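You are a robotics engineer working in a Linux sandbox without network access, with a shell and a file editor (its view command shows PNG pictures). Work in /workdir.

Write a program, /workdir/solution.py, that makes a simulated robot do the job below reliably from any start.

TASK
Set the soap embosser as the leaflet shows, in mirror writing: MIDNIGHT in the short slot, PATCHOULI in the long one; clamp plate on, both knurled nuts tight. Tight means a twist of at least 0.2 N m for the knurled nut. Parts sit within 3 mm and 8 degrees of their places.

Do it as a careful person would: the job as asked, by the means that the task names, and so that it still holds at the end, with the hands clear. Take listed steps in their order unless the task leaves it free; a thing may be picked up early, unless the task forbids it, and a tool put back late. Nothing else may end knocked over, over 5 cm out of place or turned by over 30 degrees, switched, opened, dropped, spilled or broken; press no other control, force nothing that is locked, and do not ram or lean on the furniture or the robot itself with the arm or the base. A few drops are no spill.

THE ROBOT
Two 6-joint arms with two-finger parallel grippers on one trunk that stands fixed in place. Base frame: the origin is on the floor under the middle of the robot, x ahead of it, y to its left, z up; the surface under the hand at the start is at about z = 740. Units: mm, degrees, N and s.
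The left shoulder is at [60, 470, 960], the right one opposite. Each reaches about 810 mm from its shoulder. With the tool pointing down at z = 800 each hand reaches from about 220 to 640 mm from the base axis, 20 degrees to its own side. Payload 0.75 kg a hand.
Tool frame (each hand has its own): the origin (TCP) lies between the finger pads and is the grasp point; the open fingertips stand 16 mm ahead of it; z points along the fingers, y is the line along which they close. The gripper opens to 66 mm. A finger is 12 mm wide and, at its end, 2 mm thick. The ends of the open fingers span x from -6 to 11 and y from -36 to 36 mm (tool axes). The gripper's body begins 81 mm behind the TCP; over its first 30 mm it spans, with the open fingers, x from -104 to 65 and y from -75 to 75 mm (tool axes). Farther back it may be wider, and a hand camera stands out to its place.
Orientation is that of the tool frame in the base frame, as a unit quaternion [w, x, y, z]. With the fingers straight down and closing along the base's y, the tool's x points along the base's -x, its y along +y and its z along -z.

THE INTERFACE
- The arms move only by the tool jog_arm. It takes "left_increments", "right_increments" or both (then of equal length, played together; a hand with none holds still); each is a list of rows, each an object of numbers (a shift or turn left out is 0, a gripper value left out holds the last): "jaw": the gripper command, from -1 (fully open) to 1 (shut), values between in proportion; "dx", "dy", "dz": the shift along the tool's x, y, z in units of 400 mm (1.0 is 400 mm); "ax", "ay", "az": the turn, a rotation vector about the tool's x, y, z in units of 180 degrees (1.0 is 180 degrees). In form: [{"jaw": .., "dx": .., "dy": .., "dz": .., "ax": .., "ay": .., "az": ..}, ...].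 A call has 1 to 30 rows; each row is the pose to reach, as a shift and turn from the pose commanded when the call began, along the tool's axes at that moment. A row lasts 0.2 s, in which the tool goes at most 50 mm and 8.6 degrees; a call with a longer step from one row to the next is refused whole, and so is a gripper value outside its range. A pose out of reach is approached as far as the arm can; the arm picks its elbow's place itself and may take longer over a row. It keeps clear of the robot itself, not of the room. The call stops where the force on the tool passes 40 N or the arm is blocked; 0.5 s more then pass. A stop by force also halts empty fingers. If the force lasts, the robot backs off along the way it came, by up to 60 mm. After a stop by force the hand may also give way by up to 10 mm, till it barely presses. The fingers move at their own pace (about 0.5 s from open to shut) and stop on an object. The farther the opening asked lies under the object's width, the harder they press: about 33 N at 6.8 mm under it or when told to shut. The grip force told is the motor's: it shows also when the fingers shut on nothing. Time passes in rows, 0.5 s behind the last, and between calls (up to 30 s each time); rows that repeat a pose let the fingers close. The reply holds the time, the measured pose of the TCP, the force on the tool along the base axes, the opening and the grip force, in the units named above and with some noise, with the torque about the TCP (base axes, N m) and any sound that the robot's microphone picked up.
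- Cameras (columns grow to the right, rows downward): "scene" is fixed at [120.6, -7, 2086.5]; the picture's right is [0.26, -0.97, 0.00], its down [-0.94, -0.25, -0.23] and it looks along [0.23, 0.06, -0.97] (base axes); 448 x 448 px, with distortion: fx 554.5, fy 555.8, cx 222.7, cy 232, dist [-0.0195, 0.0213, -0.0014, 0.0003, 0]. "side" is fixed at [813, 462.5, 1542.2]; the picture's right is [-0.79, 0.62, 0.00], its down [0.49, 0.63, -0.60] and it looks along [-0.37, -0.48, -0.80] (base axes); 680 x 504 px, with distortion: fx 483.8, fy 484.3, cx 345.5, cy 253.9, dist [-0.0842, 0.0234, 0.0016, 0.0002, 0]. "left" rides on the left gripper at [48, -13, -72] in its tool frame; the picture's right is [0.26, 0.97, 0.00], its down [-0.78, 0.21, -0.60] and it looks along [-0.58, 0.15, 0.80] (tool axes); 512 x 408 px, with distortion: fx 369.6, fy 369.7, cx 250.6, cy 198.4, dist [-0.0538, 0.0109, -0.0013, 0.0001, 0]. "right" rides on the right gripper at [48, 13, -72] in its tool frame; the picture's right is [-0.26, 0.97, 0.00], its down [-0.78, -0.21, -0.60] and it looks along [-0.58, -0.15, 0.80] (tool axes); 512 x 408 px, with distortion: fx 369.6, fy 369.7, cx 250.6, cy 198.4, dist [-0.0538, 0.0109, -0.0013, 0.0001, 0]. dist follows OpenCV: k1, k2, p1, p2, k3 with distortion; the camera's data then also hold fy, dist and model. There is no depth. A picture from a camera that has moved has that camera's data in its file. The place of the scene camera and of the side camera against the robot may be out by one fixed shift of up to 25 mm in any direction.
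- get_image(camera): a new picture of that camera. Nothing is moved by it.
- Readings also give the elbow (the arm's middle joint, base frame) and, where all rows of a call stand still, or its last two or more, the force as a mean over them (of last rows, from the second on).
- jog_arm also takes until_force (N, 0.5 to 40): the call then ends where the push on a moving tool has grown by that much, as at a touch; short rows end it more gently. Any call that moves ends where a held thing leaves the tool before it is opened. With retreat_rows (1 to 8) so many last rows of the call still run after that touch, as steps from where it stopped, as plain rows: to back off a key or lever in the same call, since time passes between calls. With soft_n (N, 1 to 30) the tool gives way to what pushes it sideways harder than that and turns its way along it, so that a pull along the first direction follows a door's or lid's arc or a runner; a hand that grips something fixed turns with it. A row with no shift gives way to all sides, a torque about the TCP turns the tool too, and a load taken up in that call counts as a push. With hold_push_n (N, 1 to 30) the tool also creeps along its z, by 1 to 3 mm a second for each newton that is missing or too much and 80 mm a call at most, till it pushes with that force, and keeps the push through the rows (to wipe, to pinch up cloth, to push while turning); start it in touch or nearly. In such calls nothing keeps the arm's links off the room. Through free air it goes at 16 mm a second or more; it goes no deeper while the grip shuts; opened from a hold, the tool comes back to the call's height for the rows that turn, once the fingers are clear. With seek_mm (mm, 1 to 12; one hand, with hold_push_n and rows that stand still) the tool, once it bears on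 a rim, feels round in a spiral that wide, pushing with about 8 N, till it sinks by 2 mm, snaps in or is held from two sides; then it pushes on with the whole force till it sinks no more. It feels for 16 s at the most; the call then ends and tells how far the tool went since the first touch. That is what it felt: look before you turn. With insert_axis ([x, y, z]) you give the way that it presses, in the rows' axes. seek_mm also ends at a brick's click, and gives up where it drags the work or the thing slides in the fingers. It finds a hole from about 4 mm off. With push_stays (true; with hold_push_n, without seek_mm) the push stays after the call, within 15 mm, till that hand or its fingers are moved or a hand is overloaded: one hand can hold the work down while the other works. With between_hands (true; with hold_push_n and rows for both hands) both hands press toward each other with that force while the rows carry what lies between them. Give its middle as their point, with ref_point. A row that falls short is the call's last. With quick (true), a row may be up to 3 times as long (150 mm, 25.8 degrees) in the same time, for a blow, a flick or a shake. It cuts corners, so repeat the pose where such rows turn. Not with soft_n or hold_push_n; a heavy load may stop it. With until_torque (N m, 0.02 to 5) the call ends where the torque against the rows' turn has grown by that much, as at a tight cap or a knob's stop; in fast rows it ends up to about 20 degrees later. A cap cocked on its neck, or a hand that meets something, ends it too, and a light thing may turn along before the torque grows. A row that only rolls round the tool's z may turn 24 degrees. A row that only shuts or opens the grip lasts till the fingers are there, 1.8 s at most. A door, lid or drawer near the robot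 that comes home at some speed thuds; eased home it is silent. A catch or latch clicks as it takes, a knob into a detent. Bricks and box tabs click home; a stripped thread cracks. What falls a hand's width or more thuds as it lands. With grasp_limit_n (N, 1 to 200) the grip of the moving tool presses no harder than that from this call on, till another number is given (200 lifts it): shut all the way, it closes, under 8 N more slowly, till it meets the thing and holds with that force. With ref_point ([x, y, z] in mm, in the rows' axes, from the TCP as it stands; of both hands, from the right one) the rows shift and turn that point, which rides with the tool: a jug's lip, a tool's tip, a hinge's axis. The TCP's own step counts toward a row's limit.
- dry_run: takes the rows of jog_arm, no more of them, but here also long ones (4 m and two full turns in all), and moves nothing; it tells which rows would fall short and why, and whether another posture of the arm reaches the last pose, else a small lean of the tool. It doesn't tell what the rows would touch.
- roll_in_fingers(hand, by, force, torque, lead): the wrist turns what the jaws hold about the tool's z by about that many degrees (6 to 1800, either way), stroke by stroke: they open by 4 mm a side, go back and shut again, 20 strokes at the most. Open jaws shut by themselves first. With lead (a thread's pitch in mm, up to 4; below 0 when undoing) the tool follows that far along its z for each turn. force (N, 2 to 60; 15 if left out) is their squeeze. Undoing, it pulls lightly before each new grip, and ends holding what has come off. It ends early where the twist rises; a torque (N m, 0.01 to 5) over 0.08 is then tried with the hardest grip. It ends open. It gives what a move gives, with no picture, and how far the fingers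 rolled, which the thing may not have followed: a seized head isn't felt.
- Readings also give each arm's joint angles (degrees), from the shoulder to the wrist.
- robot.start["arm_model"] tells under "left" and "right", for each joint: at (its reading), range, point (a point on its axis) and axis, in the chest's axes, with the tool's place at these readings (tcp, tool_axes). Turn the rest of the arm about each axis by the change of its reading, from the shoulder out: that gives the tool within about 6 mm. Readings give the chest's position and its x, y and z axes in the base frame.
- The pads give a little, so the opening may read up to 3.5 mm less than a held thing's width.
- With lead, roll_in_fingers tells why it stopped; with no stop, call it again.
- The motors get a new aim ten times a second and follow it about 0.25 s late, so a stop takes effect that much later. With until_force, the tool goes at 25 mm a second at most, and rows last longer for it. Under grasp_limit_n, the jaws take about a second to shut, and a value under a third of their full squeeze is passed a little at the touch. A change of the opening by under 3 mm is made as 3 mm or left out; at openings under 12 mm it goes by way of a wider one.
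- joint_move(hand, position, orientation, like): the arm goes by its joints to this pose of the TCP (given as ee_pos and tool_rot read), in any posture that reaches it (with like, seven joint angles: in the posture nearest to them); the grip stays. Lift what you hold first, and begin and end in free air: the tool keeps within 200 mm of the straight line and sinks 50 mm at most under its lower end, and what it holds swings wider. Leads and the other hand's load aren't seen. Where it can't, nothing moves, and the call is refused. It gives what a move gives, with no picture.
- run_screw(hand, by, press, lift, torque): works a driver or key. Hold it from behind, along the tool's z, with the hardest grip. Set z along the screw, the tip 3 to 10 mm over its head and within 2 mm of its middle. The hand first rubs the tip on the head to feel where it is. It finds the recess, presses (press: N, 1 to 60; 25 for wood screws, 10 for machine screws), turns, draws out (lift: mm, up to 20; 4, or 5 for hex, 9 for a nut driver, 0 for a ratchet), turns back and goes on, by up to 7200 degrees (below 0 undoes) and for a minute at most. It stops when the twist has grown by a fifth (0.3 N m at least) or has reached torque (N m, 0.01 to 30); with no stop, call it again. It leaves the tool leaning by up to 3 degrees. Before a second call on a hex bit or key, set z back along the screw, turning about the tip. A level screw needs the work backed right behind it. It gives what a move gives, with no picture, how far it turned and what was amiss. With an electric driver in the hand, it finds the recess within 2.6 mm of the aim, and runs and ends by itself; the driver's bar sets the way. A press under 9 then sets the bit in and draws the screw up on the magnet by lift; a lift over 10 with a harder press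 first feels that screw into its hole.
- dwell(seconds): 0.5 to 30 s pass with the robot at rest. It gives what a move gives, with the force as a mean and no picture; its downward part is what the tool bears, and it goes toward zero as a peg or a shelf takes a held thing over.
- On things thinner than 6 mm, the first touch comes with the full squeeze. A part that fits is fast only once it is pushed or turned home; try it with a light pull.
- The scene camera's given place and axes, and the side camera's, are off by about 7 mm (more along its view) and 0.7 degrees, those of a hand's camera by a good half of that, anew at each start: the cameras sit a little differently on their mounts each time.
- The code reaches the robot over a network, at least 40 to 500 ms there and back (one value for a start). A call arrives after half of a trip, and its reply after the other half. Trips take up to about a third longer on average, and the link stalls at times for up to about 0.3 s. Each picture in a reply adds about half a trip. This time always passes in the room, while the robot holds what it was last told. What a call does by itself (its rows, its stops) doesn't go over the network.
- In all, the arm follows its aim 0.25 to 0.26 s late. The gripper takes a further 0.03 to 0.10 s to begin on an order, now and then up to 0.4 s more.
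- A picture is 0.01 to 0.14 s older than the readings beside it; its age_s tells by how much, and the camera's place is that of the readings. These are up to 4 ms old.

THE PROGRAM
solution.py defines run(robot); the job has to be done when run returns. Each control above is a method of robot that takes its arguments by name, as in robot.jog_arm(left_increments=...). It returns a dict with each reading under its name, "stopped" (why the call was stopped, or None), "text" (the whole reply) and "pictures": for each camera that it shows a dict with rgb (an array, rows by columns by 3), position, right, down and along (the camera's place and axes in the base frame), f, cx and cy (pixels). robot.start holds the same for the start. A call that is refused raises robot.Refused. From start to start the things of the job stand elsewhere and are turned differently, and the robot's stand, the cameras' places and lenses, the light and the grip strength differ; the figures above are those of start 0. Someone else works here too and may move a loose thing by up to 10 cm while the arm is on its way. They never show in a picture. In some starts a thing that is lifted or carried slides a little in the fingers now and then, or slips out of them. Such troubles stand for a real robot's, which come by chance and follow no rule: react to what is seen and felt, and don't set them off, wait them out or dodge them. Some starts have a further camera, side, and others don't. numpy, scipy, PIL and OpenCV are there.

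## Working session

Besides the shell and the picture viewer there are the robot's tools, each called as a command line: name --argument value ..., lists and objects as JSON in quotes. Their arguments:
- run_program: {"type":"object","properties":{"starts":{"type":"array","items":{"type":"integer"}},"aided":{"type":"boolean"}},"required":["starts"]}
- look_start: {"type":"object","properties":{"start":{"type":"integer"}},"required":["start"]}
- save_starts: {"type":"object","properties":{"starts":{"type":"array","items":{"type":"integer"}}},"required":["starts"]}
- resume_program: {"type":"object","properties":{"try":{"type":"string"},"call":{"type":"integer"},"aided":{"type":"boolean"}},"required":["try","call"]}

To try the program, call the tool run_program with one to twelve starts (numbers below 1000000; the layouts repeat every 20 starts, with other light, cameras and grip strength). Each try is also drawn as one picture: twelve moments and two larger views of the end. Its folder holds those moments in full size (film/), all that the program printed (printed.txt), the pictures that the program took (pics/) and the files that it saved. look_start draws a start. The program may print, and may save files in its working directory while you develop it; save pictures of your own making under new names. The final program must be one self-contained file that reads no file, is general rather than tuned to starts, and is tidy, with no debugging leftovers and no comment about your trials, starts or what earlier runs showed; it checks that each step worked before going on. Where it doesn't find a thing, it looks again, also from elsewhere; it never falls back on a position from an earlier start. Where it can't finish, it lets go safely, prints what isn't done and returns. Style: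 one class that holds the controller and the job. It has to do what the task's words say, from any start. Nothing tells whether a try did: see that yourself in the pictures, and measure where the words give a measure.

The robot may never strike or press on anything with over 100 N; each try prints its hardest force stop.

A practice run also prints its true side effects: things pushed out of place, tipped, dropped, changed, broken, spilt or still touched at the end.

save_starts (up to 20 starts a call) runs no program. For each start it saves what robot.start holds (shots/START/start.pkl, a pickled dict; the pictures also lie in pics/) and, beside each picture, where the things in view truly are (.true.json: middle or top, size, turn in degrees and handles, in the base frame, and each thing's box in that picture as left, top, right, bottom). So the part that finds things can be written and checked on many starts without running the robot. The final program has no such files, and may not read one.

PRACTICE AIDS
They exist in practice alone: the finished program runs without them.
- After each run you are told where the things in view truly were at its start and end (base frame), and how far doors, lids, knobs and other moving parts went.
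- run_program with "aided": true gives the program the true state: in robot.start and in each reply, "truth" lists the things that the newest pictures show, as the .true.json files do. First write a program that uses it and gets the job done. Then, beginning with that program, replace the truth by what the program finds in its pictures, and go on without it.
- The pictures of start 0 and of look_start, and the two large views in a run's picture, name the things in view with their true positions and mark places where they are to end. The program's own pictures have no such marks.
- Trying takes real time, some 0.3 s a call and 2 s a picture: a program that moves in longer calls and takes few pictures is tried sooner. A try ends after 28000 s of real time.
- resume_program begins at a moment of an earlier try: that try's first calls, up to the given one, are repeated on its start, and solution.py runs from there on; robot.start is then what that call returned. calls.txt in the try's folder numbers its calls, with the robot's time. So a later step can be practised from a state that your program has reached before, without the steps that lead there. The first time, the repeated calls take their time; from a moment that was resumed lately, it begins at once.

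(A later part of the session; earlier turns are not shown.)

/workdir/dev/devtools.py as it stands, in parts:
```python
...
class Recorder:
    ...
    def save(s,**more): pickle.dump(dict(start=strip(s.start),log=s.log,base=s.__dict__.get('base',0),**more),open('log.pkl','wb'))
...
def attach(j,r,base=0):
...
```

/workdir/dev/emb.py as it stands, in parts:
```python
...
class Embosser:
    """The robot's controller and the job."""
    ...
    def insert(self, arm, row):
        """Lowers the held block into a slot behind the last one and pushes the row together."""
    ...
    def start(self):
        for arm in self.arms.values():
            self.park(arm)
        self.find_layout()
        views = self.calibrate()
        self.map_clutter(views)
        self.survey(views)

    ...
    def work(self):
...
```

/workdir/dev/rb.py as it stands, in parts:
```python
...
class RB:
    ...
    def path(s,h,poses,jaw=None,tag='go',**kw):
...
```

```bash
cd /workdir && cat > solution.py <<'EOF'
import sys; sys.path.insert(0,'/workdir/dev')
import emb, devtools, traceback
from emb import *
def run(robot):
    r=devtools.Recorder(robot); j=Embosser(r); devtools.attach(j,r)
    try: j.start(); j.work()
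    except Exception: traceback.print_exc(file=sys.stdout,limit=-2)
    r.save()
EOF
cp solution.py dev/wrap.py; sed -n 420,900p dev/emb.py
```

```text
                field = sample(edge_field(view), pixels + moves[:, None]).reshape(len(offsets), -1)
                total += field @ np.c_[nx * nx - ny * ny, 2 * nx * ny].ravel()
                count += len(pixels)
        for other in others:
            total[distance(place(pose, shape.core) + offsets[:, None], other).min(1) < 3] = -count
        results.append((total.max() / count, shift(*offsets[total.argmax()]) @ pose))
    chosen = []
    for _, pose in sorted(results, key=lambda result: -result[0]):
        gaps = [untwist(invert(other) @ pose) for other in chosen]
        if all(np.linalg.norm(gap[:3]) > 3 or np.linalg.norm(gap[3:]) > 18 for gap in gaps):
            chosen.append(pose)
        if len(chosen) == keep:
            break
    return chosen


def colour_of(view, shape):
    """From -1 to 1, how much each pixel looks like the face of the board, the plate or the frame."""
    wood, teal = np.clip((view.red - 0.08) / 0.05, -1, 1), np.clip((-view.red - 0.13) / 0.06, -1, 1)
    return view.free * (wood if shape is BOARD else teal if shape is PLATE else -np.maximum(wood, teal))


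def search_face(views, shape, guess, span, turns):
    """The pose near a guess where the shape's face and its rim best match the pictures' colours."""
    cell, rim = 2.0, 12
    half = np.ceil((shape.face[2, :2] + rim) / cell).astype(int)
    x, y = np.meshgrid(*[np.arange(-n, n + 1) * cell for n in half], indexing="ij")
    face, *holes = [(x > r[0, 0]) & (x < r[2, 0]) & (abs(y) < r[2, 1]) for r in [shape.face, *shape.holes]]
    template = np.where(face & ~np.any(holes, 0), 1, -1).astype(np.float32)
    extra = int(span / cell)
    size = int(np.linalg.norm(half + extra))
    steps = np.arange(-size, size + 1) * cell
    points = place(guess, grid(steps, steps)).reshape(len(steps), -1, 3)
    pixels = [project(view, points) for view in views]
    colour = sum(sample(colour_of(view, shape), seen) for view, seen in zip(views, pixels))
    colour /= np.maximum(1, sum(sample(view.free, seen) for view, seen in zip(views, pixels)))
    window = grid(*[np.arange(-n, n + 1) for n in half + extra]).reshape(2 * (half[0] + extra) + 1, -1, 3)
    results = []
    for yaw in turns:
        turned = sample(colour, place(turn_z(yaw), window)[..., 1::-1] + size)
        _, score, _, (j, i) = cv2.minMaxLoc(cv2.matchTemplate(turned, template, cv2.TM_CCORR))
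        results.append((score, guess @ turn_z(yaw) @ shift((i - extra) * cell, (j - extra) * cell)))
    return max(results, key=lambda result: result[0])[1]


def arc(first, last, half_width=3.8, half_height=4.7, x=0.0, y=0.0):
    angles = np.radians(np.linspace(first, last, 17))
    return list(zip(x + half_width * np.cos(angles), y + half_height * np.sin(angles)))


STROKES = {
    "A": [[(-4, -4.7), (0, 4.7), (4, -4.7)], [(-2.6, -1.7), (2.6, -1.7)]],
    "C": [arc(45, 315)],
    "D": [[(-3.1, 4.7), (-3.1, -4.7), *arc(-90, 90, 4.5, x=-1), (-3.1, 4.7)]],
    "E": [[(3.3, 4.7), (-3.3, 4.7), (-3.3, -4.7), (3.3, -4.7)], [(-3.3, 0), (2.2, 0)]],
    "G": [[*arc(50, 354), (0.5, -0.5)]],
    "H": [[(-3.5, 4.7), (-3.5, -4.7)], [(3.5, 4.7), (3.5, -4.7)], [(-3.5, 0), (3.5, 0)]],
    "I": [[(0, 4.7), (0, -4.7)], [(-2, 4.7), (2, 4.7)], [(-2, -4.7), (2, -4.7)]],
    "L": [[(-3.1, 4.7), (-3.1, -4.7), (3.3, -4.7)]],
    "M": [[(-3.9, -4.7), (-3.9, 4.7), (0, -1.9), (3.9, 4.7), (3.9, -4.7)]],
    "N": [[(-3.5, -4.7), (-3.5, 4.7), (3.5, -4.7), (3.5, 4.7)]],
    "O": [arc(0, 360)],
    "P": [[(-3.1, -4.7), (-3.1, 4.7), *arc(90, -90, 4, 2.75, -0.7, 1.95), (-3.1, -0.8)]],
    "T": [[(-3.9, 4.7), (3.9, 4.7)], [(0, 4.7), (0, -4.7)]],
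    "U": [[(-3.5, 4.7), *arc(180, 360, 3.5, 3.4, y=-1.3), (3.5, 4.7)]],
}
LETTERS, RELIEF = "".join(STROKES), 1.5


def letter_template(letter, slant):
    """A mirrored letter in relief as it covers its block's top, seen at a slant; 4 pixels to the mm."""
    canvas = np.zeros((201, 201), np.uint8)
    for height in np.linspace(0, RELIEF, 4):
        lines = [np.round(16 * (np.array(line) * [-1, 1] - slant * height) + 100).astype(np.int32)
                 for line in STROKES[letter]]
        cv2.polylines(canvas, lines, False, 255, 28)
    return cv2.GaussianBlur(canvas.T.astype(np.float32), (0, 0), 7)[::4, ::4]


def read_letter(pose, views):
    """How well each letter matches a block's top, as the block stands and half turned; None if unseen."""
    steps = np.arange(-7, 7.1, 0.25)
    points = place(pose, grid(steps, steps, [BLOCK_HEIGHT / 2])).reshape(len(steps), -1, 3)
    scores, weights = [], []
    for view in views:
        ray = place(invert(pose), view.camera[:3, 3]) - [0, 0, BLOCK_HEIGHT / 2]
        facing, pixels = ray[2] / np.linalg.norm(ray), project(view, points)
        if facing > 0.45 and sample(view.free, pixels[8:-8, 8:-8]).min() > 0.5:
            dark = -sample(view.image, pixels).mean(2)
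            scores.append([[cv2.matchTemplate(np.ascontiguousarray(dark[::way, ::way]),
                                              letter_template(letter, way * ray[:2] / ray[2]),
                                              cv2.TM_CCOEFF_NORMED).max() for way in (1, -1)] for letter in LETTERS])
            weights.append(facing ** 3 / np.linalg.norm(ray))
    return np.average(scores, 0, weights) if scores else None


def tint(thing, views):
    """The share of a block's or nut's picture that has its colour, ivory or brass, or that glares."""
    heights = (-9, -4, 1, 6) if thing.shape is BLOCK else (-2, 2)
    inside, right, count = place(thing.pose, grid((-5, 0, 5), (-5, 0, 5), heights)), 0, 5
    for view in views:
        pixels = project(view, inside)
        red, yellow, free = [sample(layer, pixels) for layer in (view.red, view.yellow, view.free)]
        ivory = (red > -0.04) & (red < 0.125) & (yellow > 0.06) & (yellow < 0.4)
        glare = sample(view.image, pixels).min(-1) > 215
        right += (free * (glare | (ivory if thing.shape is BLOCK else yellow > 0.35))).sum()
        count += free.sum()
    return right / count


def judge(thing, views):
    """Reads a found thing's letter and rates, from 0 to 1, how sure it is to be what it seems."""
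    thing.letters = read_letter(thing.pose, views) if thing.shape is BLOCK else None
    likeness = tint(thing, views) / 0.6
    if thing.shape is BLOCK and upright(thing):
        likeness = 0.7 * min(1, likeness) if thing.letters is None else (thing.letters.max() - 0.25) / 0.6
    thing.merit = thing.score * min(1, likeness) * min(1, thing.count / 60)
    return thing


def upright(thing):
    return thing.pose[2, 2] > 0.94


def reading(thing):
    """The letter that a block has clearly been read as, if any."""
    if thing.letters is None:
        return None
    second, best = np.sort(thing.letters.max(1))[-2:]
    return LETTERS[thing.letters.max(1).argmax()] if best > max(0.72, second + 0.015) else None


def blank_out(view, points, margin):
    """Marks what the hull of some points covers in a view as not to be looked at."""
    covered = np.zeros(view.free.shape, np.uint8)
    for group in points:
        cv2.fillConvexPoly(covered, cv2.convexHull(project(view, group).round().astype(np.int32)), 1)
    view.free = view.free * (cv2.dilate(covered, np.ones((2 * margin + 1,) * 2, np.uint8)) == 0)
    view.field = None


class Trouble(Exception):
    """A step did not work out."""


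class Embosser:
    """The robot's controller and the job."""

    # Joint offsets, the shoulder's shift and lean, the camera's shift and turn on its mount.
    CALIBRATION_DOUBT = np.array([1.5, 1, 1, 3, 3, 3, 6, 6, 5, 0.5, 0.5, 2.5, 2.5, 6, 0.4, 0.4, 0.4])
    # A joint sticks within a band about its aim. The band's middle, then its half width: each as a
    # constant and as so much for 100 mm of the hand's lever on that joint.
    BAND = np.array([[0, 0, 0, 0, 0.1, 0], [0, 0.26, 0.14, 0.5, 0.4, 0],
                     [0.22, 0.1, 0.15, 0.2, 0.15, 0.28], [0, 0.135, 0.1, 0, 0, 0]])
    TILTS = (0, -12, 12, -20, 20, -28, 28, 34, -40, -45, 45, 50)
    MAP_CELL, MAP_MARGIN = 6.0, 720.0
    # How unwilling each joint is to make a fine correction.
    RELUCTANCE = np.array([6, 6, 3, 1.5, 1.5, 0.3])

    def __init__(self, robot):
        self.robot = robot
        self.readings = dict(robot.start)
        self.arms = {name: self.make_arm(name) for name in SIDES}
        self.board = self.frame = self.plate = self.battens = self.clutter = self.busy = None
        self.loose, self.rows, self.plate_on = [], {row: [] for row in WORDS}, False

    def make_arm(self, name):
        start = self.robot.start
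        shoulder = shift(*np.round(start["chest position"]) + start["arm_model"][name]["point"][1])
        view = make_view(start["pictures"][name])
        return Record(name=name, side=SIDES[name], shoulder=shoulder, white=view.white,
                      mount=invert(self.reported(name)) @ view.camera, calibration=np.zeros(17),
                      command=None, in_step=False, opening=FULL_OPENING, held=None, grip=None, source=None, nut=None,
                      band=np.zeros(12), band_doubt=np.diag(np.repeat([0.2, 0.07], 6) ** 2))

    # Where the hands truly are.

    def reported(self, name):
        w, x, y, z = self.readings[name + "_tool_rot"]
        pose = shift(*self.readings[name + "_ee_pos"])
        pose[:3, :3] = Rotation.from_quat([x, y, z, w]).as_matrix()
        return pose

    def opening(self, arm):
        return self.readings[arm.name + "_opening"]

    def joints(self, arm):
        """The joint readings, their rounding mended with the help of the tool's pose."""
        q = np.delete(self.readings[arm.name + "_joint angles"], 2)
        slopes = 0.3 * jacobian(arm.side, q)
        miss = 0.3 * untwist(invert(arm.shoulder @ forward(arm.side, q)) @ self.reported(arm.name))
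        return q + np.linalg.solve(slopes.T @ slopes + np.eye(6), slopes.T @ miss)

    def base(self, arm):
        return arm.shoulder @ twist(np.r_[arm.calibration[6:11], 0])

    def tool(self, arm, q=None):
        q = self.joints(arm) if q is None else q
        return self.base(arm) @ forward(arm.side, q + arm.calibration[:6])

    def mount(self, arm):
        return arm.mount @ twist(arm.calibration[11:])

    def solve(self, arm, pose):
        return inverse(arm.side, invert(self.base(arm)) @ pose) - arm.calibration[:6]

    # Moving.

    def call(self, control, **arguments):
        reply = getattr(self.robot, control)(**arguments)
        self.readings.update(reply)
        return reply

    def resync(self, arm):
        """Makes the commanded pose known again by commanding the present one outright."""
        q = self.joints(arm)
        arm.command = q - self.lag(arm, q, 0)
        pose = arm.shoulder @ forward(arm.side, arm.command)
        x, y, z, w = Rotation.from_matrix(pose[:3, :3]).as_quat().tolist()
        try:
            self.call("joint_move", hand=arm.name, position=pose[:3, 3].tolist(), orientation=[w, x, y, z],
                      like=self.readings[arm.name + "_joint angles"])
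        except self.robot.Refused:
            arm.command = q
        arm.in_step = True

    def play(self, arm, commands, opening=None, **options):
        """Sends joint commands as rows; tells whether they ran to their end."""
        arm.opening = arm.opening if opening is None else float(np.clip(opening, 0, FULL_OPENING))
        for first in range(0, len(commands), 30):
            back, rows = invert(forward(arm.side, arm.command)), []
            for q in commands[first:first + 30]:
                step = untwist(back @ forward(arm.side, q)) / [400, 400, 400, 180, 180, 180]
                rows.append(dict(zip(("dx", "dy", "dz", "ax", "ay", "az"), step.tolist()),
                                 jaw=1 - 2 * arm.opening / FULL_OPENING))
            reply = self.call("jog_arm", **{arm.name + "_increments": rows}, **options)
            arm.command = q
            if reply["stopped"] or "short" in reply["text"]:
                arm.command, arm.in_step = self.joints(arm), False
                if arm.held and self.opening(arm) < arm.held.shape.width - 6:
                    raise Trouble("it slipped out of the fingers")
                return False
        return True

    def lag(self, arm, q, ways):
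        """How far each joint stays off its aim while it moves in this way: up (1), down (-1) or not at all (0)."""
        slopes = jacobian(arm.side, q)
        levers = -(np.degrees(slopes[:3].T) + np.cross(slopes[3:].T, [0, 0, -110])) @ forward(arm.side, q)[2, :3] / 100
        middle = self.BAND[0] + self.BAND[1] * levers + arm.band[:6]
        return middle - ways * (self.BAND[2] + self.BAND[3] * abs(levers) + arm.band[6:])

    def learn_lag(self, arm, ways):
        """Corrects the joints' bands by where a slow, free move has ended: one step of a Kalman filter."""
        q, moved = self.joints(arm), ways != 0
        scatter = np.linalg.solve(jacobian(arm.side, q), np.diag(np.repeat([0.35, 0.2], 3)))[moved]
        slopes = np.c_[np.eye(6), -np.diag(ways)][moved]
        spread = slopes @ arm.band_doubt @ slopes.T + scatter @ scatter.T + 0.05 ** 2 * np.eye(moved.sum())
        gain = arm.band_doubt @ slopes.T @ np.linalg.inv(spread)
        arm.band = (arm.band + gain @ (q - arm.command - self.lag(arm, q, ways))[moved]).clip(-0.6, 0.6)
        arm.band_doubt -= gain @ slopes @ arm.band_doubt

    def drive(self, arm, waypoints, pace=44.0, free=True, **options):
        """Moves through joint waypoints, so many mm a row, aiming each joint ahead by its lag."""
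        commands, q, ways = [arm.command], self.joints(arm), np.zeros(6)
        change = min(0.15, 0.03 + 0.01 * abs(waypoints[-1] - q).max())
        arm.band_doubt += np.diag(np.repeat([change, change / 5], 6) ** 2)
        for goal in waypoints:
            moving = abs(goal - q) > 0.03
            ways, goal = np.where(moving, np.sign(goal - q), ways), np.where(moving, goal, q)
            rows = self.rows_between(arm, q, goal, pace, min(8.0, pace / 2.5))
            lags = np.linspace(self.lag(arm, q, ways), self.lag(arm, goal, ways), len(rows) + 1)[1:]
            for row, lag in zip(rows, lags):
                commands += self.rows_between(arm, commands[-1], row - lag, 49, 8.5)
            q = goal
        done = self.play(arm, commands[1:] + commands[-1:], **options)
        if done and free and pace < 20 and moving.any():
            self.learn_lag(arm, ways * moving)
        return done

    def slide(self, arm, *poses, pace=8.0, **options):
        """Moves the tool slowly along straight lines through some poses."""
        waypoints, last = [], self.tool(arm)
        for pose in poses:
            way = untwist(invert(last) @ pose)
            count = 1 + int(np.linalg.norm(way) / 14)
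            waypoints += [self.solve(arm, last @ twist(way * (i + 1) / count)) for i in range(count)]
            last = pose
        return self.drive(arm, np.clip(waypoints, JOINT_LOW - 4, JOINT_HIGH + 4), pace, **options)

    def settle(self, arm, pose, tolerance, point=np.eye(4), tries=5):
        """Brings the tool to a pose in small steps, by the wrist where it can, which moves most finely.

        The tolerance counts along and about the axes of a point that rides with the tool."""
        for tried in range(tries + 1):
            q = self.joints(arm)
            here = self.tool(arm, q) @ point
            miss = untwist(invert(here) @ pose @ point) / tolerance
            if abs(miss).max() < 1 or tried == tries:
                return abs(miss).max() < 1
            slopes = np.array([untwist(invert(here) @ self.tool(arm, q + step) @ point)
                               for step in 0.01 * np.eye(6)]).T / 0.01 / np.reshape(tolerance, (6, 1))
            step = np.linalg.solve(slopes.T @ slopes + np.diag(self.RELUCTANCE), slopes.T @ miss)
            self.drive(arm, [q + step], 8)

    @staticmethod
    def rows_between(arm, start, goal, pace, turn):
        count = 1
        while True:
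            rows = np.linspace(start, goal, count + 1)
            poses = [forward(arm.side, q) for q in rows]
            steps = np.array([untwist(invert(a) @ b) for a, b in zip(poses, poses[1:])])
            load = max(np.linalg.norm(steps[:, :3], axis=1).max() / pace,
                       np.linalg.norm(steps[:, 3:], axis=1).max() / turn)
            if load <= 1:
                return list(rows[1:])
            count = int(count * load) + 1

    def fitted(self):
        """The blocks in the slots and the nuts on the studs."""
        return self.rows[1] + self.rows[-1] + [arm.nut for arm in self.arms.values() if arm.nut]

    def obstacles(self):
        return [thing for thing in (self.board, self.frame, self.plate, self.battens) if thing] + self.loose + self.fitted()

    def crowding(self, points, things, room=3.0):
        """How badly some points crowd the table, the robot's platform, the clutter and the given things."""
        gaps = [points[:, 2].min() - TABLE_Z, np.maximum(points[:, 0] - PLATFORM_X, points[:, 2] - PLATFORM_Z).min()]
        low = points[points[:, 2] < 800 + room]
        for thing in things:
            near = low[np.linalg.norm(low - thing.pose[:3, 3], axis=1) < thing.shape.radius + room]
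            if len(near):
                gaps.append(distance(near, thing).min())
        cost = (np.clip(room - np.array(gaps), 0, None) ** 2).sum()
        if self.clutter is not None:
            heights = sample(self.clutter, (points[:, 1::-1] + self.MAP_MARGIN) / self.MAP_CELL)
            cost += np.clip(TABLE_Z + heights - points[:, 2], 0, 30)[heights > 1].sum() / 150
        return cost

    def route(self, arm, goal, height):
        """Joint waypoints to a goal that keep the tool above a height on the way, as far as it can reach."""
        ends = [self.raised(arm, q, height) for q in (self.joints(arm), goal)]
        floors = np.linspace(*[self.tool(arm, q)[2, 3] for q in ends], 9)
        return [self.raised(arm, q, floor - 10) for q, floor in zip(np.linspace(*ends, 9), floors)] + [goal]

    def raised(self, arm, q, height):
        pose = self.tool(arm, q)
        if pose[2, 3] < height:
            q = np.clip(self.solve(arm, shift(z=height - pose[2, 3]) @ pose), JOINT_LOW, JOINT_HIGH)
        return q

    def travel(self, arm, pose, **options):
        """Goes to a pose over the lowest way that is clear."""
        if not arm.in_step:
            self.resync(arm)
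        points, things, routes = hand_points(self.opening(arm)), without(self.obstacles(), arm.held), []
        if arm.held:
            points = np.vstack([points, place(arm.grip, arm.held.shape.points)])
        for height in (835, 875, 920, 970):
            route = self.route(arm, self.solve(arm, pose), height)
            between = [q for a, b in zip(route[:-2], route[1:-1]) for q in np.linspace(a, b, 3)[1:]]
            cost = sum(self.crowding(place(self.tool(arm, q), points), things, 12) for q in between)
            routes.append((cost + height / 100, route))
            if cost < 0.5:
                break
        if not self.drive(arm, min(routes, key=lambda entry: entry[0])[1], **options):
            raise Trouble("the arm was stopped on its way")

    def park(self, arm):
        self.travel(arm, arm.shoulder @ shift(240, 20 * arm.side, 30) @ pointing(0, 0))

    # Looking.

    def look(self, arm):
        view = make_view(self.call("get_image", camera=arm.name)["pictures"][arm.name], arm.white)
        view.arm, view.matches = arm, []
        view.joints = inverse(arm.side, invert(arm.shoulder) @ view.camera @ invert(arm.mount))
        view.camera = self.mount(arm)
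        sections = finger_sections(FINGER[:, 0], 2) + [0, self.opening(arm) / 2 + 0.6 * bool(arm.held), 0]
        blank_out(view, [np.linspace(a, b, 3).reshape(-1, 3) * [1, sign, 1]
                         for a, b in zip(sections, sections[1:]) for sign in (-1, 1)], 2)
        view.free[:4] = view.free[-4:] = view.free[:, :4] = view.free[:, -4:] = 0
        view.camera = self.tool(arm, view.joints) @ self.mount(arm)
        return view

    def high_viewpoint(self, arm, target, swing, tilt):
        """A pose well above everything that sees the target, as near to the wished angles as reach allows."""
        outward, options = heading(target - arm.shoulder[:3, 3]), []
        for yaw in range(-120, 121, 15):
            for lean in range(-35, 26, 5):
                pose = pointing(outward + yaw, lean)
                camera = pose @ self.mount(arm)
                span = max(250, (target[2] + camera[2, 3] - 910) / camera[2, 2])
                pose[:3, 3] = target - camera[:3, 3] - span * camera[:3, 2]
                if leeway(self.solve(arm, pose)) > 0 and 230 < pose[0, 3] < self.board.pose[0, 3] + 110:
                    options.append((abs(yaw - swing * arm.side) + 3 * abs(lean - tilt), pose))
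        return min(options, key=lambda option: option[0])[1] if options else None

    def find_layout(self):
        """Rough poses of board, frame and plate from the camera overhead."""
        view = make_view(self.call("get_image", camera="scene")["pictures"]["scene"])
        board = search_face([view], BOARD, shift(450, 0, BOARD_Z), 320, range(-90, 90, 2))
        things = [Record(shape=BOARD, pose=board)]
        for shape, height in ((FRAME, FRAME_HEIGHT), (PLATE, 16)):
            pose = search_face([view], shape, board @ shift(z=height), 110, range(-30, 31, 2))
            things.append(Record(shape=shape, pose=pose))
        self.board, self.frame, self.plate = things

    def register(self, view):
        """Finds frame and plate in a view whose camera is not well known yet."""
        for thing in (self.frame, self.plate):
            found = fit(thing.shape, thing.pose, [view], [3, 3, 3, 1, 1, 1], (5, 3, 2, 2))
            if found.score < 0.7:
                rough = search_face([view], thing.shape, thing.pose, 50, range(-10, 11, 2))
                found = fit(thing.shape, rough, [view], [6, 6, 10, 3, 3, 2], (10, 8, 6, 4, 3, 2, 2))
            if found.score > 0.6 and found.count > 70:
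                seen = visible(view, place(found.pose, thing.shape.points), [found])
                view.matches.append((thing, match_edges(view, thing.shape, found.pose, 2, seen)))

    def adjust(self, views):
        """Fits both arms' calibration and the poses of board, frame and plate to the matched edges."""
        arms, things = list(self.arms.values()), [self.board, self.frame, self.plate]
        guesses = [thing.pose for thing in things]
        doubt = np.r_[np.tile(self.CALIBRATION_DOUBT, 2), 30, 30, 3, np.tile([4, 4, 2], 3)]

        def errors(x):
            for arm, values in zip(arms, x[:34].reshape(2, -1)):
                arm.calibration = values
            together, *own = [shift(dx, dy) @ turn_z(yaw) for dx, dy, yaw in x[34:].reshape(4, 3)]
            for thing, guess, move in zip(things, guesses, own):
                thing.pose = guesses[0] @ together @ invert(guesses[0]) @ guess @ move
            parts = [x / doubt]
            for view in views:
                view.camera = self.tool(view.arm, view.joints) @ self.mount(view.arm)
                for thing, match in view.matches:
                    miss = ((project(view, place(thing.pose, match.points)) - match.pixels) * match.normals).sum(1)
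                    parts.append(0.5 * miss / (1 + miss * miss) ** 0.25)
            return np.concatenate(parts)

        start = np.r_[arms[0].calibration, arms[1].calibration, np.zeros(12)]
        errors(least_squares(errors, start, x_scale=doubt, ftol=1e-3, max_nfev=15).x)

    def calibrate(self):
        """Looks the board over with both hands and learns from that how the arms truly stand."""
        views = []
        middle = (self.frame.pose[:3, 3] + self.plate.pose[:3, 3]) / 2
        for arm in self.arms.values():
            self.use(arm)
            for swing, tilt in ((0, -15), (60, -20), (105, -5), (30, 10), (-45, -25), (-75, 0)):
                pose = self.high_viewpoint(arm, middle, swing, tilt)
                self.travel(arm, pose)
                views.append(self.look(arm))
                self.register(views[-1])
                self.adjust(views)
            views += self.scan(arm, views)
            self.park(arm)
        things = [self.board, self.frame, self.plate]
        self.board.pose = fit(BOARD, self.board.pose, views, [8, 8, 0.01, 0.01, 0.01, 2], (20, 14, 10, 6),
                              things[1:]).pose
        for radius in (5, 3, 2):
            for view in views:
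                masks = [visible(view, place(thing.pose, thing.shape.points), things) for thing in things]
                view.matches = [(thing, match_edges(view, thing.shape, thing.pose, radius, seen))
                                for thing, seen in zip(things, masks) if seen.any()]
            self.adjust(views)
        self.battens = Record(shape=BATTENS, pose=self.plate.pose)
        return views

    def scan(self, arm, earlier):
        """Takes views of the hand's half of the work until every place has been seen a few times."""
        cells = place(self.board.pose, grid(range(-170, 171, 34), arm.side * np.arange(-20, 301, 32), [10]))
        sample_view = self.look(arm)

        def sees(view):
            return visible(view, cells, []) & (np.linalg.norm(cells - view.camera[:3, 3], axis=1) < 350)

        options = []
        for i, (x, y, _) in enumerate(grid((-130, -45, 45, 130), (30, 110, 190, 260))):
            for swing in (-60 + i % 3 * 20, 40 + i % 4 * 20):
                pose = self.high_viewpoint(arm, place(self.board.pose, [x, y * arm.side, 0]), swing, -25)
                if pose is not None:
                    sample_view.camera = pose @ self.mount(arm)
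```

```bash
cd /workdir && sed -n 900,1330p dev/emb.py
```

```text
                    sample_view.camera = pose @ self.mount(arm)
                    options.append((pose, sees(sample_view)))
        counts, poses = np.sum([np.zeros(len(cells))] + [sees(view) for view in earlier], 0), []
        while options and len(poses) < 12 and (counts < 3).mean() > 0.02:
            options.sort(key=lambda option: (option[1] * 0.3 ** counts).sum())
            pose, seen = options.pop()
            poses.append(pose)
            counts += seen
        views = []
        while poses:
            here = self.joints(arm)
            poses.sort(key=lambda pose: -abs(self.solve(arm, pose) - here).max())
            self.travel(arm, poses.pop())
            views.append(self.look(arm))
        return views

    def map_clutter(self, views):
        """Heights to keep above: a bank around the work, and coloured things as far as the views allow them."""
        steps = np.arange(300) * self.MAP_CELL - self.MAP_MARGIN
        cells = grid(steps, steps, [TABLE_Z])
        local = place(invert(self.board.pose), cells)
        outside = (abs(local[:, :2]) - BOARD.face[2, :2]).max(1)
        heights = (np.clip(2 * (outside - 55), 0, 80) + np.clip(3 * (outside - 140), 0, 150)) * (local[:, 0] > -150)
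        around, levels = (outside > 10) & (outside < 170) & (local[:, 0] > -150), np.arange(6, 160, 8)
        voxels = cells[around, None] + grid([0], [0], levels)
        coloured, clear = np.zeros(voxels.shape[:2]), np.zeros(voxels.shape[:2])
        for view in views:
            mask = cv2.morphologyEx(np.uint8((view.red < -0.1) | (view.red > 0.35)), cv2.MORPH_CLOSE, np.ones((25, 25)))
            pixels = project(view, voxels)
            coloured += sample(view.free * mask, pixels) > 0.5
            clear += sample(view.free * (1 - mask), pixels) > 0.5
        solid = np.cumprod((coloured > 0) & (clear < 0.15 * coloured + 0.5) | (coloured + clear == 0), axis=1)
        heights[around] = np.maximum(heights[around], (solid * levels).max(1) * (coloured[:, 0] > 0))
        self.clutter = heights.reshape(len(steps), -1).astype(np.float32)

    def floor(self, points):
        """The height of the table, board, frame or plate at these points."""
        heights = np.full(np.shape(points)[:-1], TABLE_Z)
        for thing in (self.board, self.frame, self.plate):
            over = (abs(place(invert(thing.pose), points)[..., :2]) < thing.shape.face[2, :2]).all(-1)
            heights = np.where(over, np.maximum(heights, thing.pose[2, 3]), heights)
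        x, y, _ = np.moveaxis(place(invert(self.frame.pose), points), -1, 0)
        sunk = (abs(abs(x) - SLOT_X) < 5) & (abs(y) < SLOT_HALF[1] - 5) & (not self.plate_on)
        return heights - SLOT_DEPTH * sunk

    def views_of(self, point, views, most=5):
        """The views that show most around a point, from directions as different as can be."""
        around = point + grid((-9, 9), (-9, 9), (-6, 12))
        rated = []
        for view in views:
            ray = view.camera[:3, 3] - point
            share = visible(view, around, [self.frame, self.plate]).mean()
            if share > 0.55 and np.linalg.norm(ray) < 450:
                rated.append([share ** 2 / np.linalg.norm(ray) ** 2, ray / np.linalg.norm(ray), view])
        chosen = []
        while rated and len(chosen) < most:
            rated.sort(key=lambda entry: entry[0])
            _, ray, view = rated.pop()
            chosen.append(view)
            for entry in rated:
                entry[0] *= min(1, 0.2 + 2 * np.linalg.norm(entry[1] - ray))
        return chosen

    def find_at(self, shape, point, views, others, reach=12):
        """The best pose of a block or nut that rests somewhere near a point."""
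        views = self.views_of(point, views)
        others = [thing for thing in without(others, self.board, self.battens) if distance(point, thing) < 40]
        poses = [resting(shape, attitude, *point[:2], floor) for attitude in shape.attitudes
                 for floor in np.unique(self.floor(point + grid((-7, 7), (-7, 7))))]
        steps = np.arange(-reach, reach + 0.1, 1.5)
        guesses = search_edges(shape, poses, grid(steps, steps), views[:4], others, 4)
        fits = [judge(fit(shape, guess, views, [2, 2, 1, 3, 3, 6], (3, 2, 2), others), views) for guess in guesses]
        return max(fits, key=lambda found: found.merit)

    def spots(self, views):
        """Places where something stands out from the board or the table."""
        points = place(self.board.pose, grid(np.arange(-180, 201, 2), np.arange(-330, 311, 2))).reshape(191, -1, 3)
        points[..., 2] = self.floor(points) + 8
        total, count = np.zeros(points.shape[:2] + (2,)), np.full(points.shape[:2], 0.5)
        for view in views:
            light = np.log(cv2.GaussianBlur(view.image[..., 2], (0, 0), 1.5) + 8)
            bright = cv2.morphologyEx(light, cv2.MORPH_TOPHAT, np.ones((41, 41), np.uint8))
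            beige = (view.yellow - 0.85 * view.red).clip(0, 0.15) + 0.3 * bright.clip(0, 0.4)
            cues = np.dstack([beige * (view.red > -0.06), view.yellow > 0.5]).astype(np.float32)
            pixels = project(view, points)
            seen = sample(view.free, pixels) * (np.linalg.norm(points - view.camera[:3, 3], axis=-1) < 420)
            total += sample(cues, pixels) * seen[..., None]
            count += seen
        beige, brass = np.moveaxis(total / count[..., None], -1, 0)
        found = []
        for shape, cue, size, least in ((NUT, brass, 4, 0.1), (BLOCK, beige, 2.2, 0.01)):
            peaks = cv2.GaussianBlur(cue, (0, 0), size) - cv2.GaussianBlur(cue, (0, 0), 3 * size)
            where = (peaks == ndimage.maximum_filter(peaks, 7)) & (peaks > least)
            found += [(shape, point) for point in points[where]]
        return found

    def viewpoint(self, target, wish, arms, span=165):
        """An arm and a clear pose from which its camera sees a target, as nearly from a wished side as can be."""
        options = []
        for arm in arms:
            here = self.joints(arm)
            for yaw, tilt, _ in grid(range(0, 360, 15), range(-40, 31, 10)):
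                pose = pointing(yaw, tilt)
                camera = pose @ self.mount(arm)
                pose[:3, 3] = target - camera[:3, 3] - span * camera[:3, 2]
                q = self.solve(arm, pose)
                if leeway(q) > 3:
                    effort = abs(q - here).max() / 15 if arm is self.busy else 15
                    options.append([angle(-camera[:3, 2], wish) + effort, arm, pose])
        for _, arm, pose in sorted(options, key=lambda option: option[0]):
            if self.crowding(place(pose, hand_points(FULL_OPENING)), self.obstacles(), 12) < 2:
                return arm, pose
        return None, None

    def use(self, arm):
        """Makes room for an arm by parking the other."""
        if self.busy and self.busy is not arm:
            self.park(self.busy)
        self.busy = arm

    def close_views(self, target, wishes):
        views = []
        for wish in wishes:
            arm, pose = self.viewpoint(target, wish, self.arms.values())
            if arm:
                self.use(arm)
                self.travel(arm, pose, opening=FULL_OPENING)
                views.append(self.look(arm))
        return views

    def inspect(self, thing, views):
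        """Finds a doubtful thing anew with the help of closer views."""
        point = thing.pose[:3, 3]
        wishes = [(0.3, 0.3, 1), (-0.3, -0.3, 1)]
        if thing.shape is BLOCK and not upright(thing):
            wishes[0] = thing.pose[:3, 2] + [0, 0, 0.8]
        return self.find_at(thing.shape, point, views + self.close_views(point, wishes), self.obstacles())

    def survey(self, views):
        """Finds all loose blocks and nuts; a second round looks for those that touch others."""
        self.loose = []
        for thing in self.fitted():
            self.explain(thing, views)
        for second_round in (False, True):
            finds = []
            for shape, point in self.spots(views):
                seeing = self.views_of(point, views)
                near = any(distance(point, thing) < 25 for thing in self.loose)
                probes = [Record(shape=shape, pose=shift(*point + offset)) for offset in grid((-6, 0, 6), (-6, 0, 6))]
                if near == second_round and seeing and max(tint(probe, seeing) for probe in probes) > 0.3:
                    finds.append(self.find_at(shape, point, views, self.obstacles()))
            for found in sorted(finds, key=lambda found: -found.merit):
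                if found.merit < 0.27 or not self.has_room(found):
                    continue
                if any(apart(found.pose, thing.pose) < 45 for thing in self.loose):
                    found = self.find_at(found.shape, found.pose[:3, 3], views, self.obstacles(), 6)
                if 0.27 < found.merit < 0.5 or len(self.views_of(found.pose[:3, 3], views)) < 2:
                    found = self.inspect(found, views)
                if found.merit > 0.42 and self.has_room(found):
                    self.loose.append(found)
                    self.explain(found, views)

    @staticmethod
    def explain(thing, views):
        for view in views:
            blank_out(view, [place(thing.pose, body) for body in thing.shape.bodies], 0)

    def has_room(self, thing):
        core = place(thing.pose, thing.shape.core)
        return all(distance(core, other).min() > 2 for other in without(self.obstacles(), self.board, thing))

    def refind(self, thing, view, reach=6):
        """A thing as one near view shows it, about where it is believed to be."""
        others = [other for other in without(self.obstacles(), thing, self.board) if apart(other.pose, thing.pose) < 170]
        middle, steps = shift(*thing.pose[:3, 3]), np.arange(-reach, reach + 0.1, 0.5)
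        poses = [middle @ turn_z(yaw) @ invert(middle) @ thing.pose for yaw in thing.shape.turns]
        guesses = search_edges(thing.shape, poses, grid(steps, steps), [view], others, 2)
        return max((judge(fit(thing.shape, guess, [view], [1.5, 1.5, 0.6, 1, 1, 5], (4, 3, 2), others), [view])
                    for guess in guesses), key=lambda found: found.score)

    def move_frame(self, pose):
        """Notes a new pose of the frame and of all that sits on it."""
        move = pose @ invert(self.frame.pose)
        for thing in self.fitted() + [self.plate] * self.plate_on:
            thing.pose = move @ thing.pose
        self.frame.pose = pose

    def relocate(self, thing, views, heights, freedom):
        """Board, frame or plate as the views show it: where it was, or else where its colours lead."""
        others = without([self.frame, self.plate], thing) + self.fitted()
        guesses = [thing.pose] + [search_face(views, thing.shape, level(thing.pose, height), 130, range(-44, 45, 2))
                                  for height in heights]
        doubt = [6, 6, 2 * freedom, freedom, freedom, 3]
        return max((fit(thing.shape, level(guess, guess[2, 3] if freedom > 1 else heights[0]), views, doubt,
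                        (14, 10, 7, 5, 3, 2), others) for guess in guesses), key=lambda found: found.score).pose

    def look_again(self):
        """Looks all over the work once more and finds everything anew."""
        views = []
        for arm in self.arms.values():
            self.use(arm)
            views += self.scan(arm, views)
        board = self.relocate(self.board, views, [BOARD_Z], 0.01)
        self.battens.pose, self.board.pose = board @ invert(self.board.pose) @ self.battens.pose, board
        if self.plate_on:
            plate = self.relocate(self.plate, views, [BOARD_Z + FRAME_HEIGHT + PLATE_THICKNESS], 0.01)
            self.move_frame(plate @ shift(z=-PLATE_THICKNESS))
        else:
            self.plate.pose = self.relocate(self.plate, views, BOARD_Z + np.array([6, 18, 34]), 5)
            self.move_frame(self.relocate(self.frame, views, [BOARD_Z + FRAME_HEIGHT], 0.01))
        self.survey(views)

    # Planning how to take a thing.

    def effort(self, arm, tool, thing):
        """How awkward it is to take or to leave a thing with the tool at this pose."""
        q = self.solve(arm, tool)
        if leeway(q) < 4 or tool[2, 2] > -0.6:
            return np.inf
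        if min(leeway(self.solve(arm, pose)) for pose in (backed_off(tool, 38), shift(z=45) @ tool)) < 0:
            return np.inf
        others = without(self.obstacles(), thing)
        narrow, wide = hand_points(min(thing.shape.width + 8, FULL_OPENING)), hand_points(FULL_OPENING)
        points = [place(backed_off(tool, way), hand) for way, hand in ((0, narrow), (14, narrow), (38, wide))]
        return self.crowding(np.vstack(points), others) + max(0, 12 - leeway(q)) / 4 + 4 * (1 + tool[2, 2])

    def grasps(self, thing, pose, patience, wanted=lambda arm, grip: 0):
        """The ways to take a thing that lies at a pose, the easiest first."""
        found = []
        for yaw in thing.shape.closings:
            closing = turn_z(yaw)[:3, 1]
            for tilt in self.TILTS if abs(pose[2, :3] @ closing) < 0.3 else ():
                grip = grip_on(thing.shape, pose, closing, tilt)
                for arm in self.arms.values():
                    cost = wanted(arm, grip)
                    if cost < patience:
                        cost += self.effort(arm, pose @ invert(grip), thing)
                    if cost < patience:
                        found.append(Record(cost=cost, arm=arm, grip=grip, closing=closing, tilt=tilt, stop=None))
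        return sorted(found, key=lambda grasp: grasp.cost)

    def free_spots(self, thing):
        """Places on the board to set something down for a new grip, with their costs, the best first."""
        local = grid(range(-96, 97, 8), range(-248, 249, 8), [8])
        points = place(self.board.pose, local)
        room = np.min([distance(points, other) for other in without(self.obstacles(), thing, self.board)], 0)
        costs = (45 - room.clip(0, 45)) / 12 + np.hypot(points[:, 0] - 340, points[:, 1] - 40) / 70
        spots = []
        for i in np.argsort(costs):
            if room[i] > 21 and all(np.linalg.norm(points[i] - point) > 36 for _, point in spots):
                spots.append((costs[i], points[i]))
        return spots[:14]

    def plan(self, thing, wanted, stop_counts=(0, 1, 2)):
        """The first move of the shortest way that ends with a wanted grip on a thing."""
        spots, known = self.free_spots(thing), {}

        def search(pose, stops):
            key = (pose.round(2).tobytes(), stops)
            if key not in known:
                known[key] = with_stop(pose, stops) if stops else [*self.grasps(thing, pose, patience, wanted), None][0]
            return known[key]

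        def with_stop(pose, stops):
            attitude = np.eye(4)
            if stops > 1 and pose[2, 2] < 0.7:
                attitude[:3, :3] = (turn_z(-heading(pose[:3, 2])) @ pose)[:3, :3]
            grasps = [grasp for grasp in self.grasps(thing, pose, patience) if (attitude @ invert(grasp.grip))[2, 2] < -0.6]
            best = None
            for penalty, (x, y, _) in spots if grasps else ():
                if best and best.cost < penalty + grasps[0].cost + 5:
                    break
                for yaw in range(0, 360, 20):
                    stop = resting(thing.shape, turn_z(yaw) @ attitude, x, y, BOARD_Z)
                    able = [grasp for grasp in grasps if leeway(self.solve(grasp.arm, stop @ invert(grasp.grip))) > 4]
                    rest = able and search(stop, stops - 1)
                    for grasp in able[:4] if rest else ():
                        cost = penalty + rest.cost + grasp.cost
                        if best is None or cost < best.cost:
                            effort = self.effort(grasp.arm, stop @ invert(grasp.grip), thing)
                            if effort < patience and (best is None or cost + effort < best.cost):
                                best = Record(**{**vars(grasp), "cost": cost + effort, "stop": stop})
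            return best

        for patience in (8, 20, 60):
            known.clear()
            for stops in stop_counts:
                if search(thing.pose, stops):
                    return search(thing.pose, stops)
        raise Trouble("no way to take it was found")

    # Taking and leaving things.

    def set_jaws(self, arm, opening, **options):
        self.play(arm, [arm.command] * 2, opening, **options)

    def confirm(self, thing, view):
        """Takes over a thing's pose from a near view, and its letter too if that is clear."""
        found = self.refind(thing, view)
        self.note("confirm", found.score, found.count, reading(found), untwist(invert(thing.pose) @ found.pose))
        if found.score < 0.4:
            raise Trouble("it is not where it should be")
        thing.pose = found.pose
        if reading(found):
            thing.letters = found.letters

    def approach(self, thing, grasp):
        self.use(grasp.arm)
        self.travel(grasp.arm, backed_off(thing.pose @ invert(grasp.grip), 38), opening=FULL_OPENING)
        self.confirm(thing, self.look(grasp.arm))

    def pick(self, thing, grasp):
        arm = grasp.arm
        grip = grip_on(thing.shape, thing.pose, grasp.closing, grasp.tilt)
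        tool, tip = thing.pose @ invert(grip), shift(*TIP)
        self.slide(arm, backed_off(tool, 20), opening=thing.shape.width + 8)
        self.settle(arm, backed_off(tool, 20), [1.5, 1, 2, 2, 2, 2], tip, 2)
        self.slide(arm, tool)
        self.settle(arm, tool, [1.2, 1, 1.2, 2, 2, 2], tip, 2)
        self.note("at", untwist(invert(tool) @ self.tool(arm)))
        self.set_jaws(arm, 0)
        arm.held, arm.source, arm.grip = thing, thing.pose, invert(self.tool(arm)) @ thing.pose
        arm.grip = shift(arm.grip[0, 3] - grip[0, 3], 0, arm.grip[2, 3] - grip[2, 3]) @ grip
        self.slide(arm, shift(z=45) @ tool, pace=15)
        self.check_grip(arm)

    def check_grip(self, arm):
        """Looks how the held thing lies in the fingers; gives the view."""
        thing, view = arm.held, self.look(arm)
        if abs(self.opening(arm) - thing.shape.width + 1.5) > 3.5:
            raise Trouble("it is not in the fingers as it should be")
        tool, steps = self.tool(arm, view.joints), np.arange(-7, 7.1, 0.4)
        found = fit(thing.shape, tool @ arm.grip, [view], [1, 0.4, 1, 0.5, 2, 0.5], (7, 5, 3, 2), axes=tool)
        self.note("grip", self.opening(arm), found.score, found.count, untwist(invert(tool) @ found.pose @ invert(arm.grip) @ shift(*TIP)) - [*TIP, 0, 0, 0])
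        if found.score < 0.6:
            offsets = grid(steps, [0], steps) @ tool[:3, :3].T
            guess, = search_edges(thing.shape, [tool @ arm.grip], offsets, [view], [], 1)
            slid = fit(thing.shape, guess, [view], [1, 0.4, 1, 0.5, 2, 0.5], (4, 3, 2), axes=tool)
            self.note("slid", slid.score, untwist(invert(tool) @ slid.pose @ invert(arm.grip) @ shift(*TIP)) - [*TIP, 0, 0, 0])
            if slid.score > found.score + 0.15:
                found = slid
        if found.score > 0.3:
            arm.grip = invert(tool) @ found.pose
        thing.pose = tool @ arm.grip
        return view

    def release(self, arm):
        """Lets go where the hand is, draws back and looks."""
        thing, tool = arm.held, self.tool(arm)
        thing.pose, arm.held = tool @ arm.grip, None
        self.set_jaws(arm, thing.shape.width + 7)
        self.slide(arm, backed_off(tool, 38))
        self.set_jaws(arm, FULL_OPENING)
        return self.look(arm)

    def put_down(self, arm, pose):
        thing = arm.held
        self.travel(arm, shift(z=35) @ pose @ invert(arm.grip))
        self.check_grip(arm)
        tool = pose @ invert(arm.grip)
        self.slide(arm, shift(z=4) @ tool)
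        self.settle(arm, shift(z=4) @ tool, [2, 2, 1, 2, 2, 4], arm.grip, 2)
        self.slide(arm, shift(z=-0.5) @ tool, pace=4, free=False)
        view = self.release(arm)
        thing.pose = shift(*thing.pose[:2, 3] - pose[:2, 3]) @ pose
        self.confirm(thing, view)

    def free_hand(self, arm):
        """Puts back what a hand holds, lets go of what it grips and draws it out of the work."""
        if not arm.in_step:
            self.resync(arm)
        if arm.held and self.opening(arm) > 4:
            tool = shift(z=1) @ arm.source @ invert(arm.grip)
            self.travel(arm, shift(z=35) @ tool)
            self.slide(arm, tool, free=False)
            self.release(arm)
        arm.held = None
        if self.tool(arm)[2, 3] < 815:
            self.set_jaws(arm, self.opening(arm) + 10)
            self.slide(arm, backed_off(self.tool(arm), 40))
        self.set_jaws(arm, FULL_OPENING)
        self.park(arm)

    def clear(self, base):
        """Sets aside whatever lies loose on the frame or on the plate."""
        for thing in sorted(self.loose, key=lambda thing: -thing.pose[1, 3]):
            if (abs(place(invert(base.pose), thing.pose[:3, 3])[:2]) < base.shape.face[2, :2]).all():
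                grasp = self.plan(thing, lambda arm, grip: 0, (1, 2))
                self.approach(thing, grasp)
                self.pick(thing, grasp)
                self.put_down(grasp.arm, grasp.stop)

    # Setting the letters.

    def in_slot(self, row, y, height=0.0):
        """The pose of a block in a slot, or so far above its floor."""
        return self.frame.pose @ shift(row * SLOT_X, y, BLOCK_HEIGHT / 2 - SLOT_DEPTH + height) @ turn_z(-90)

    def along_slot(self, thing):
        return place(invert(self.frame.pose), thing.pose[:3, 3])[1]

    def slot_places(self, arm, row, grip):
        """Where along its slot the next block comes down and where it ends, as far in as the arm reaches."""
        end, count = SLOT_HALF[row] - 1, len(self.rows[row])
        last = self.along_slot(self.rows[row][-1]) if count else -end - BLOCK_WIDTH / 2
        final = BLOCK_WIDTH * (count + 0.5) - end
        while final < end and leeway(self.solve(arm, self.in_slot(row, final, 30) @ invert(grip))) < 5:
            final += 1
        return max(final, last + BLOCK_WIDTH + 3.5), final

    def setting_cost(self, row, thing, flips):
        """What it costs to set a block from a grip: by the left hand, which leans over the slot's free end."""
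        known = {}

        def wanted(arm, grip):
            costs = [np.inf]
            for flip in flips if arm.side > 0 else ():
                turned = grip @ turn_z(flip)
                lean = np.degrees(np.arcsin(np.clip(turned[2, 0], -1, 1)))
                if turned[1, 1] > 0.9 and turned[2, 2] < 0 and 8 < lean < 36:
                    key = turned.round(1).tobytes()
                    if key not in known:
                        start, final = self.slot_places(arm, row, turned)
                        behind = final - BLOCK_WIDTH * (len(self.rows[row]) + 0.5) + SLOT_HALF[row] - 1
                        effort = self.effort(arm, self.in_slot(row, start, 3) @ invert(turned), thing)
                        known[key] = min(effort, 4) + abs(lean - 25) / 10 + behind / 5
                    costs.append(known[key])
            return min(costs)

        return wanted
```

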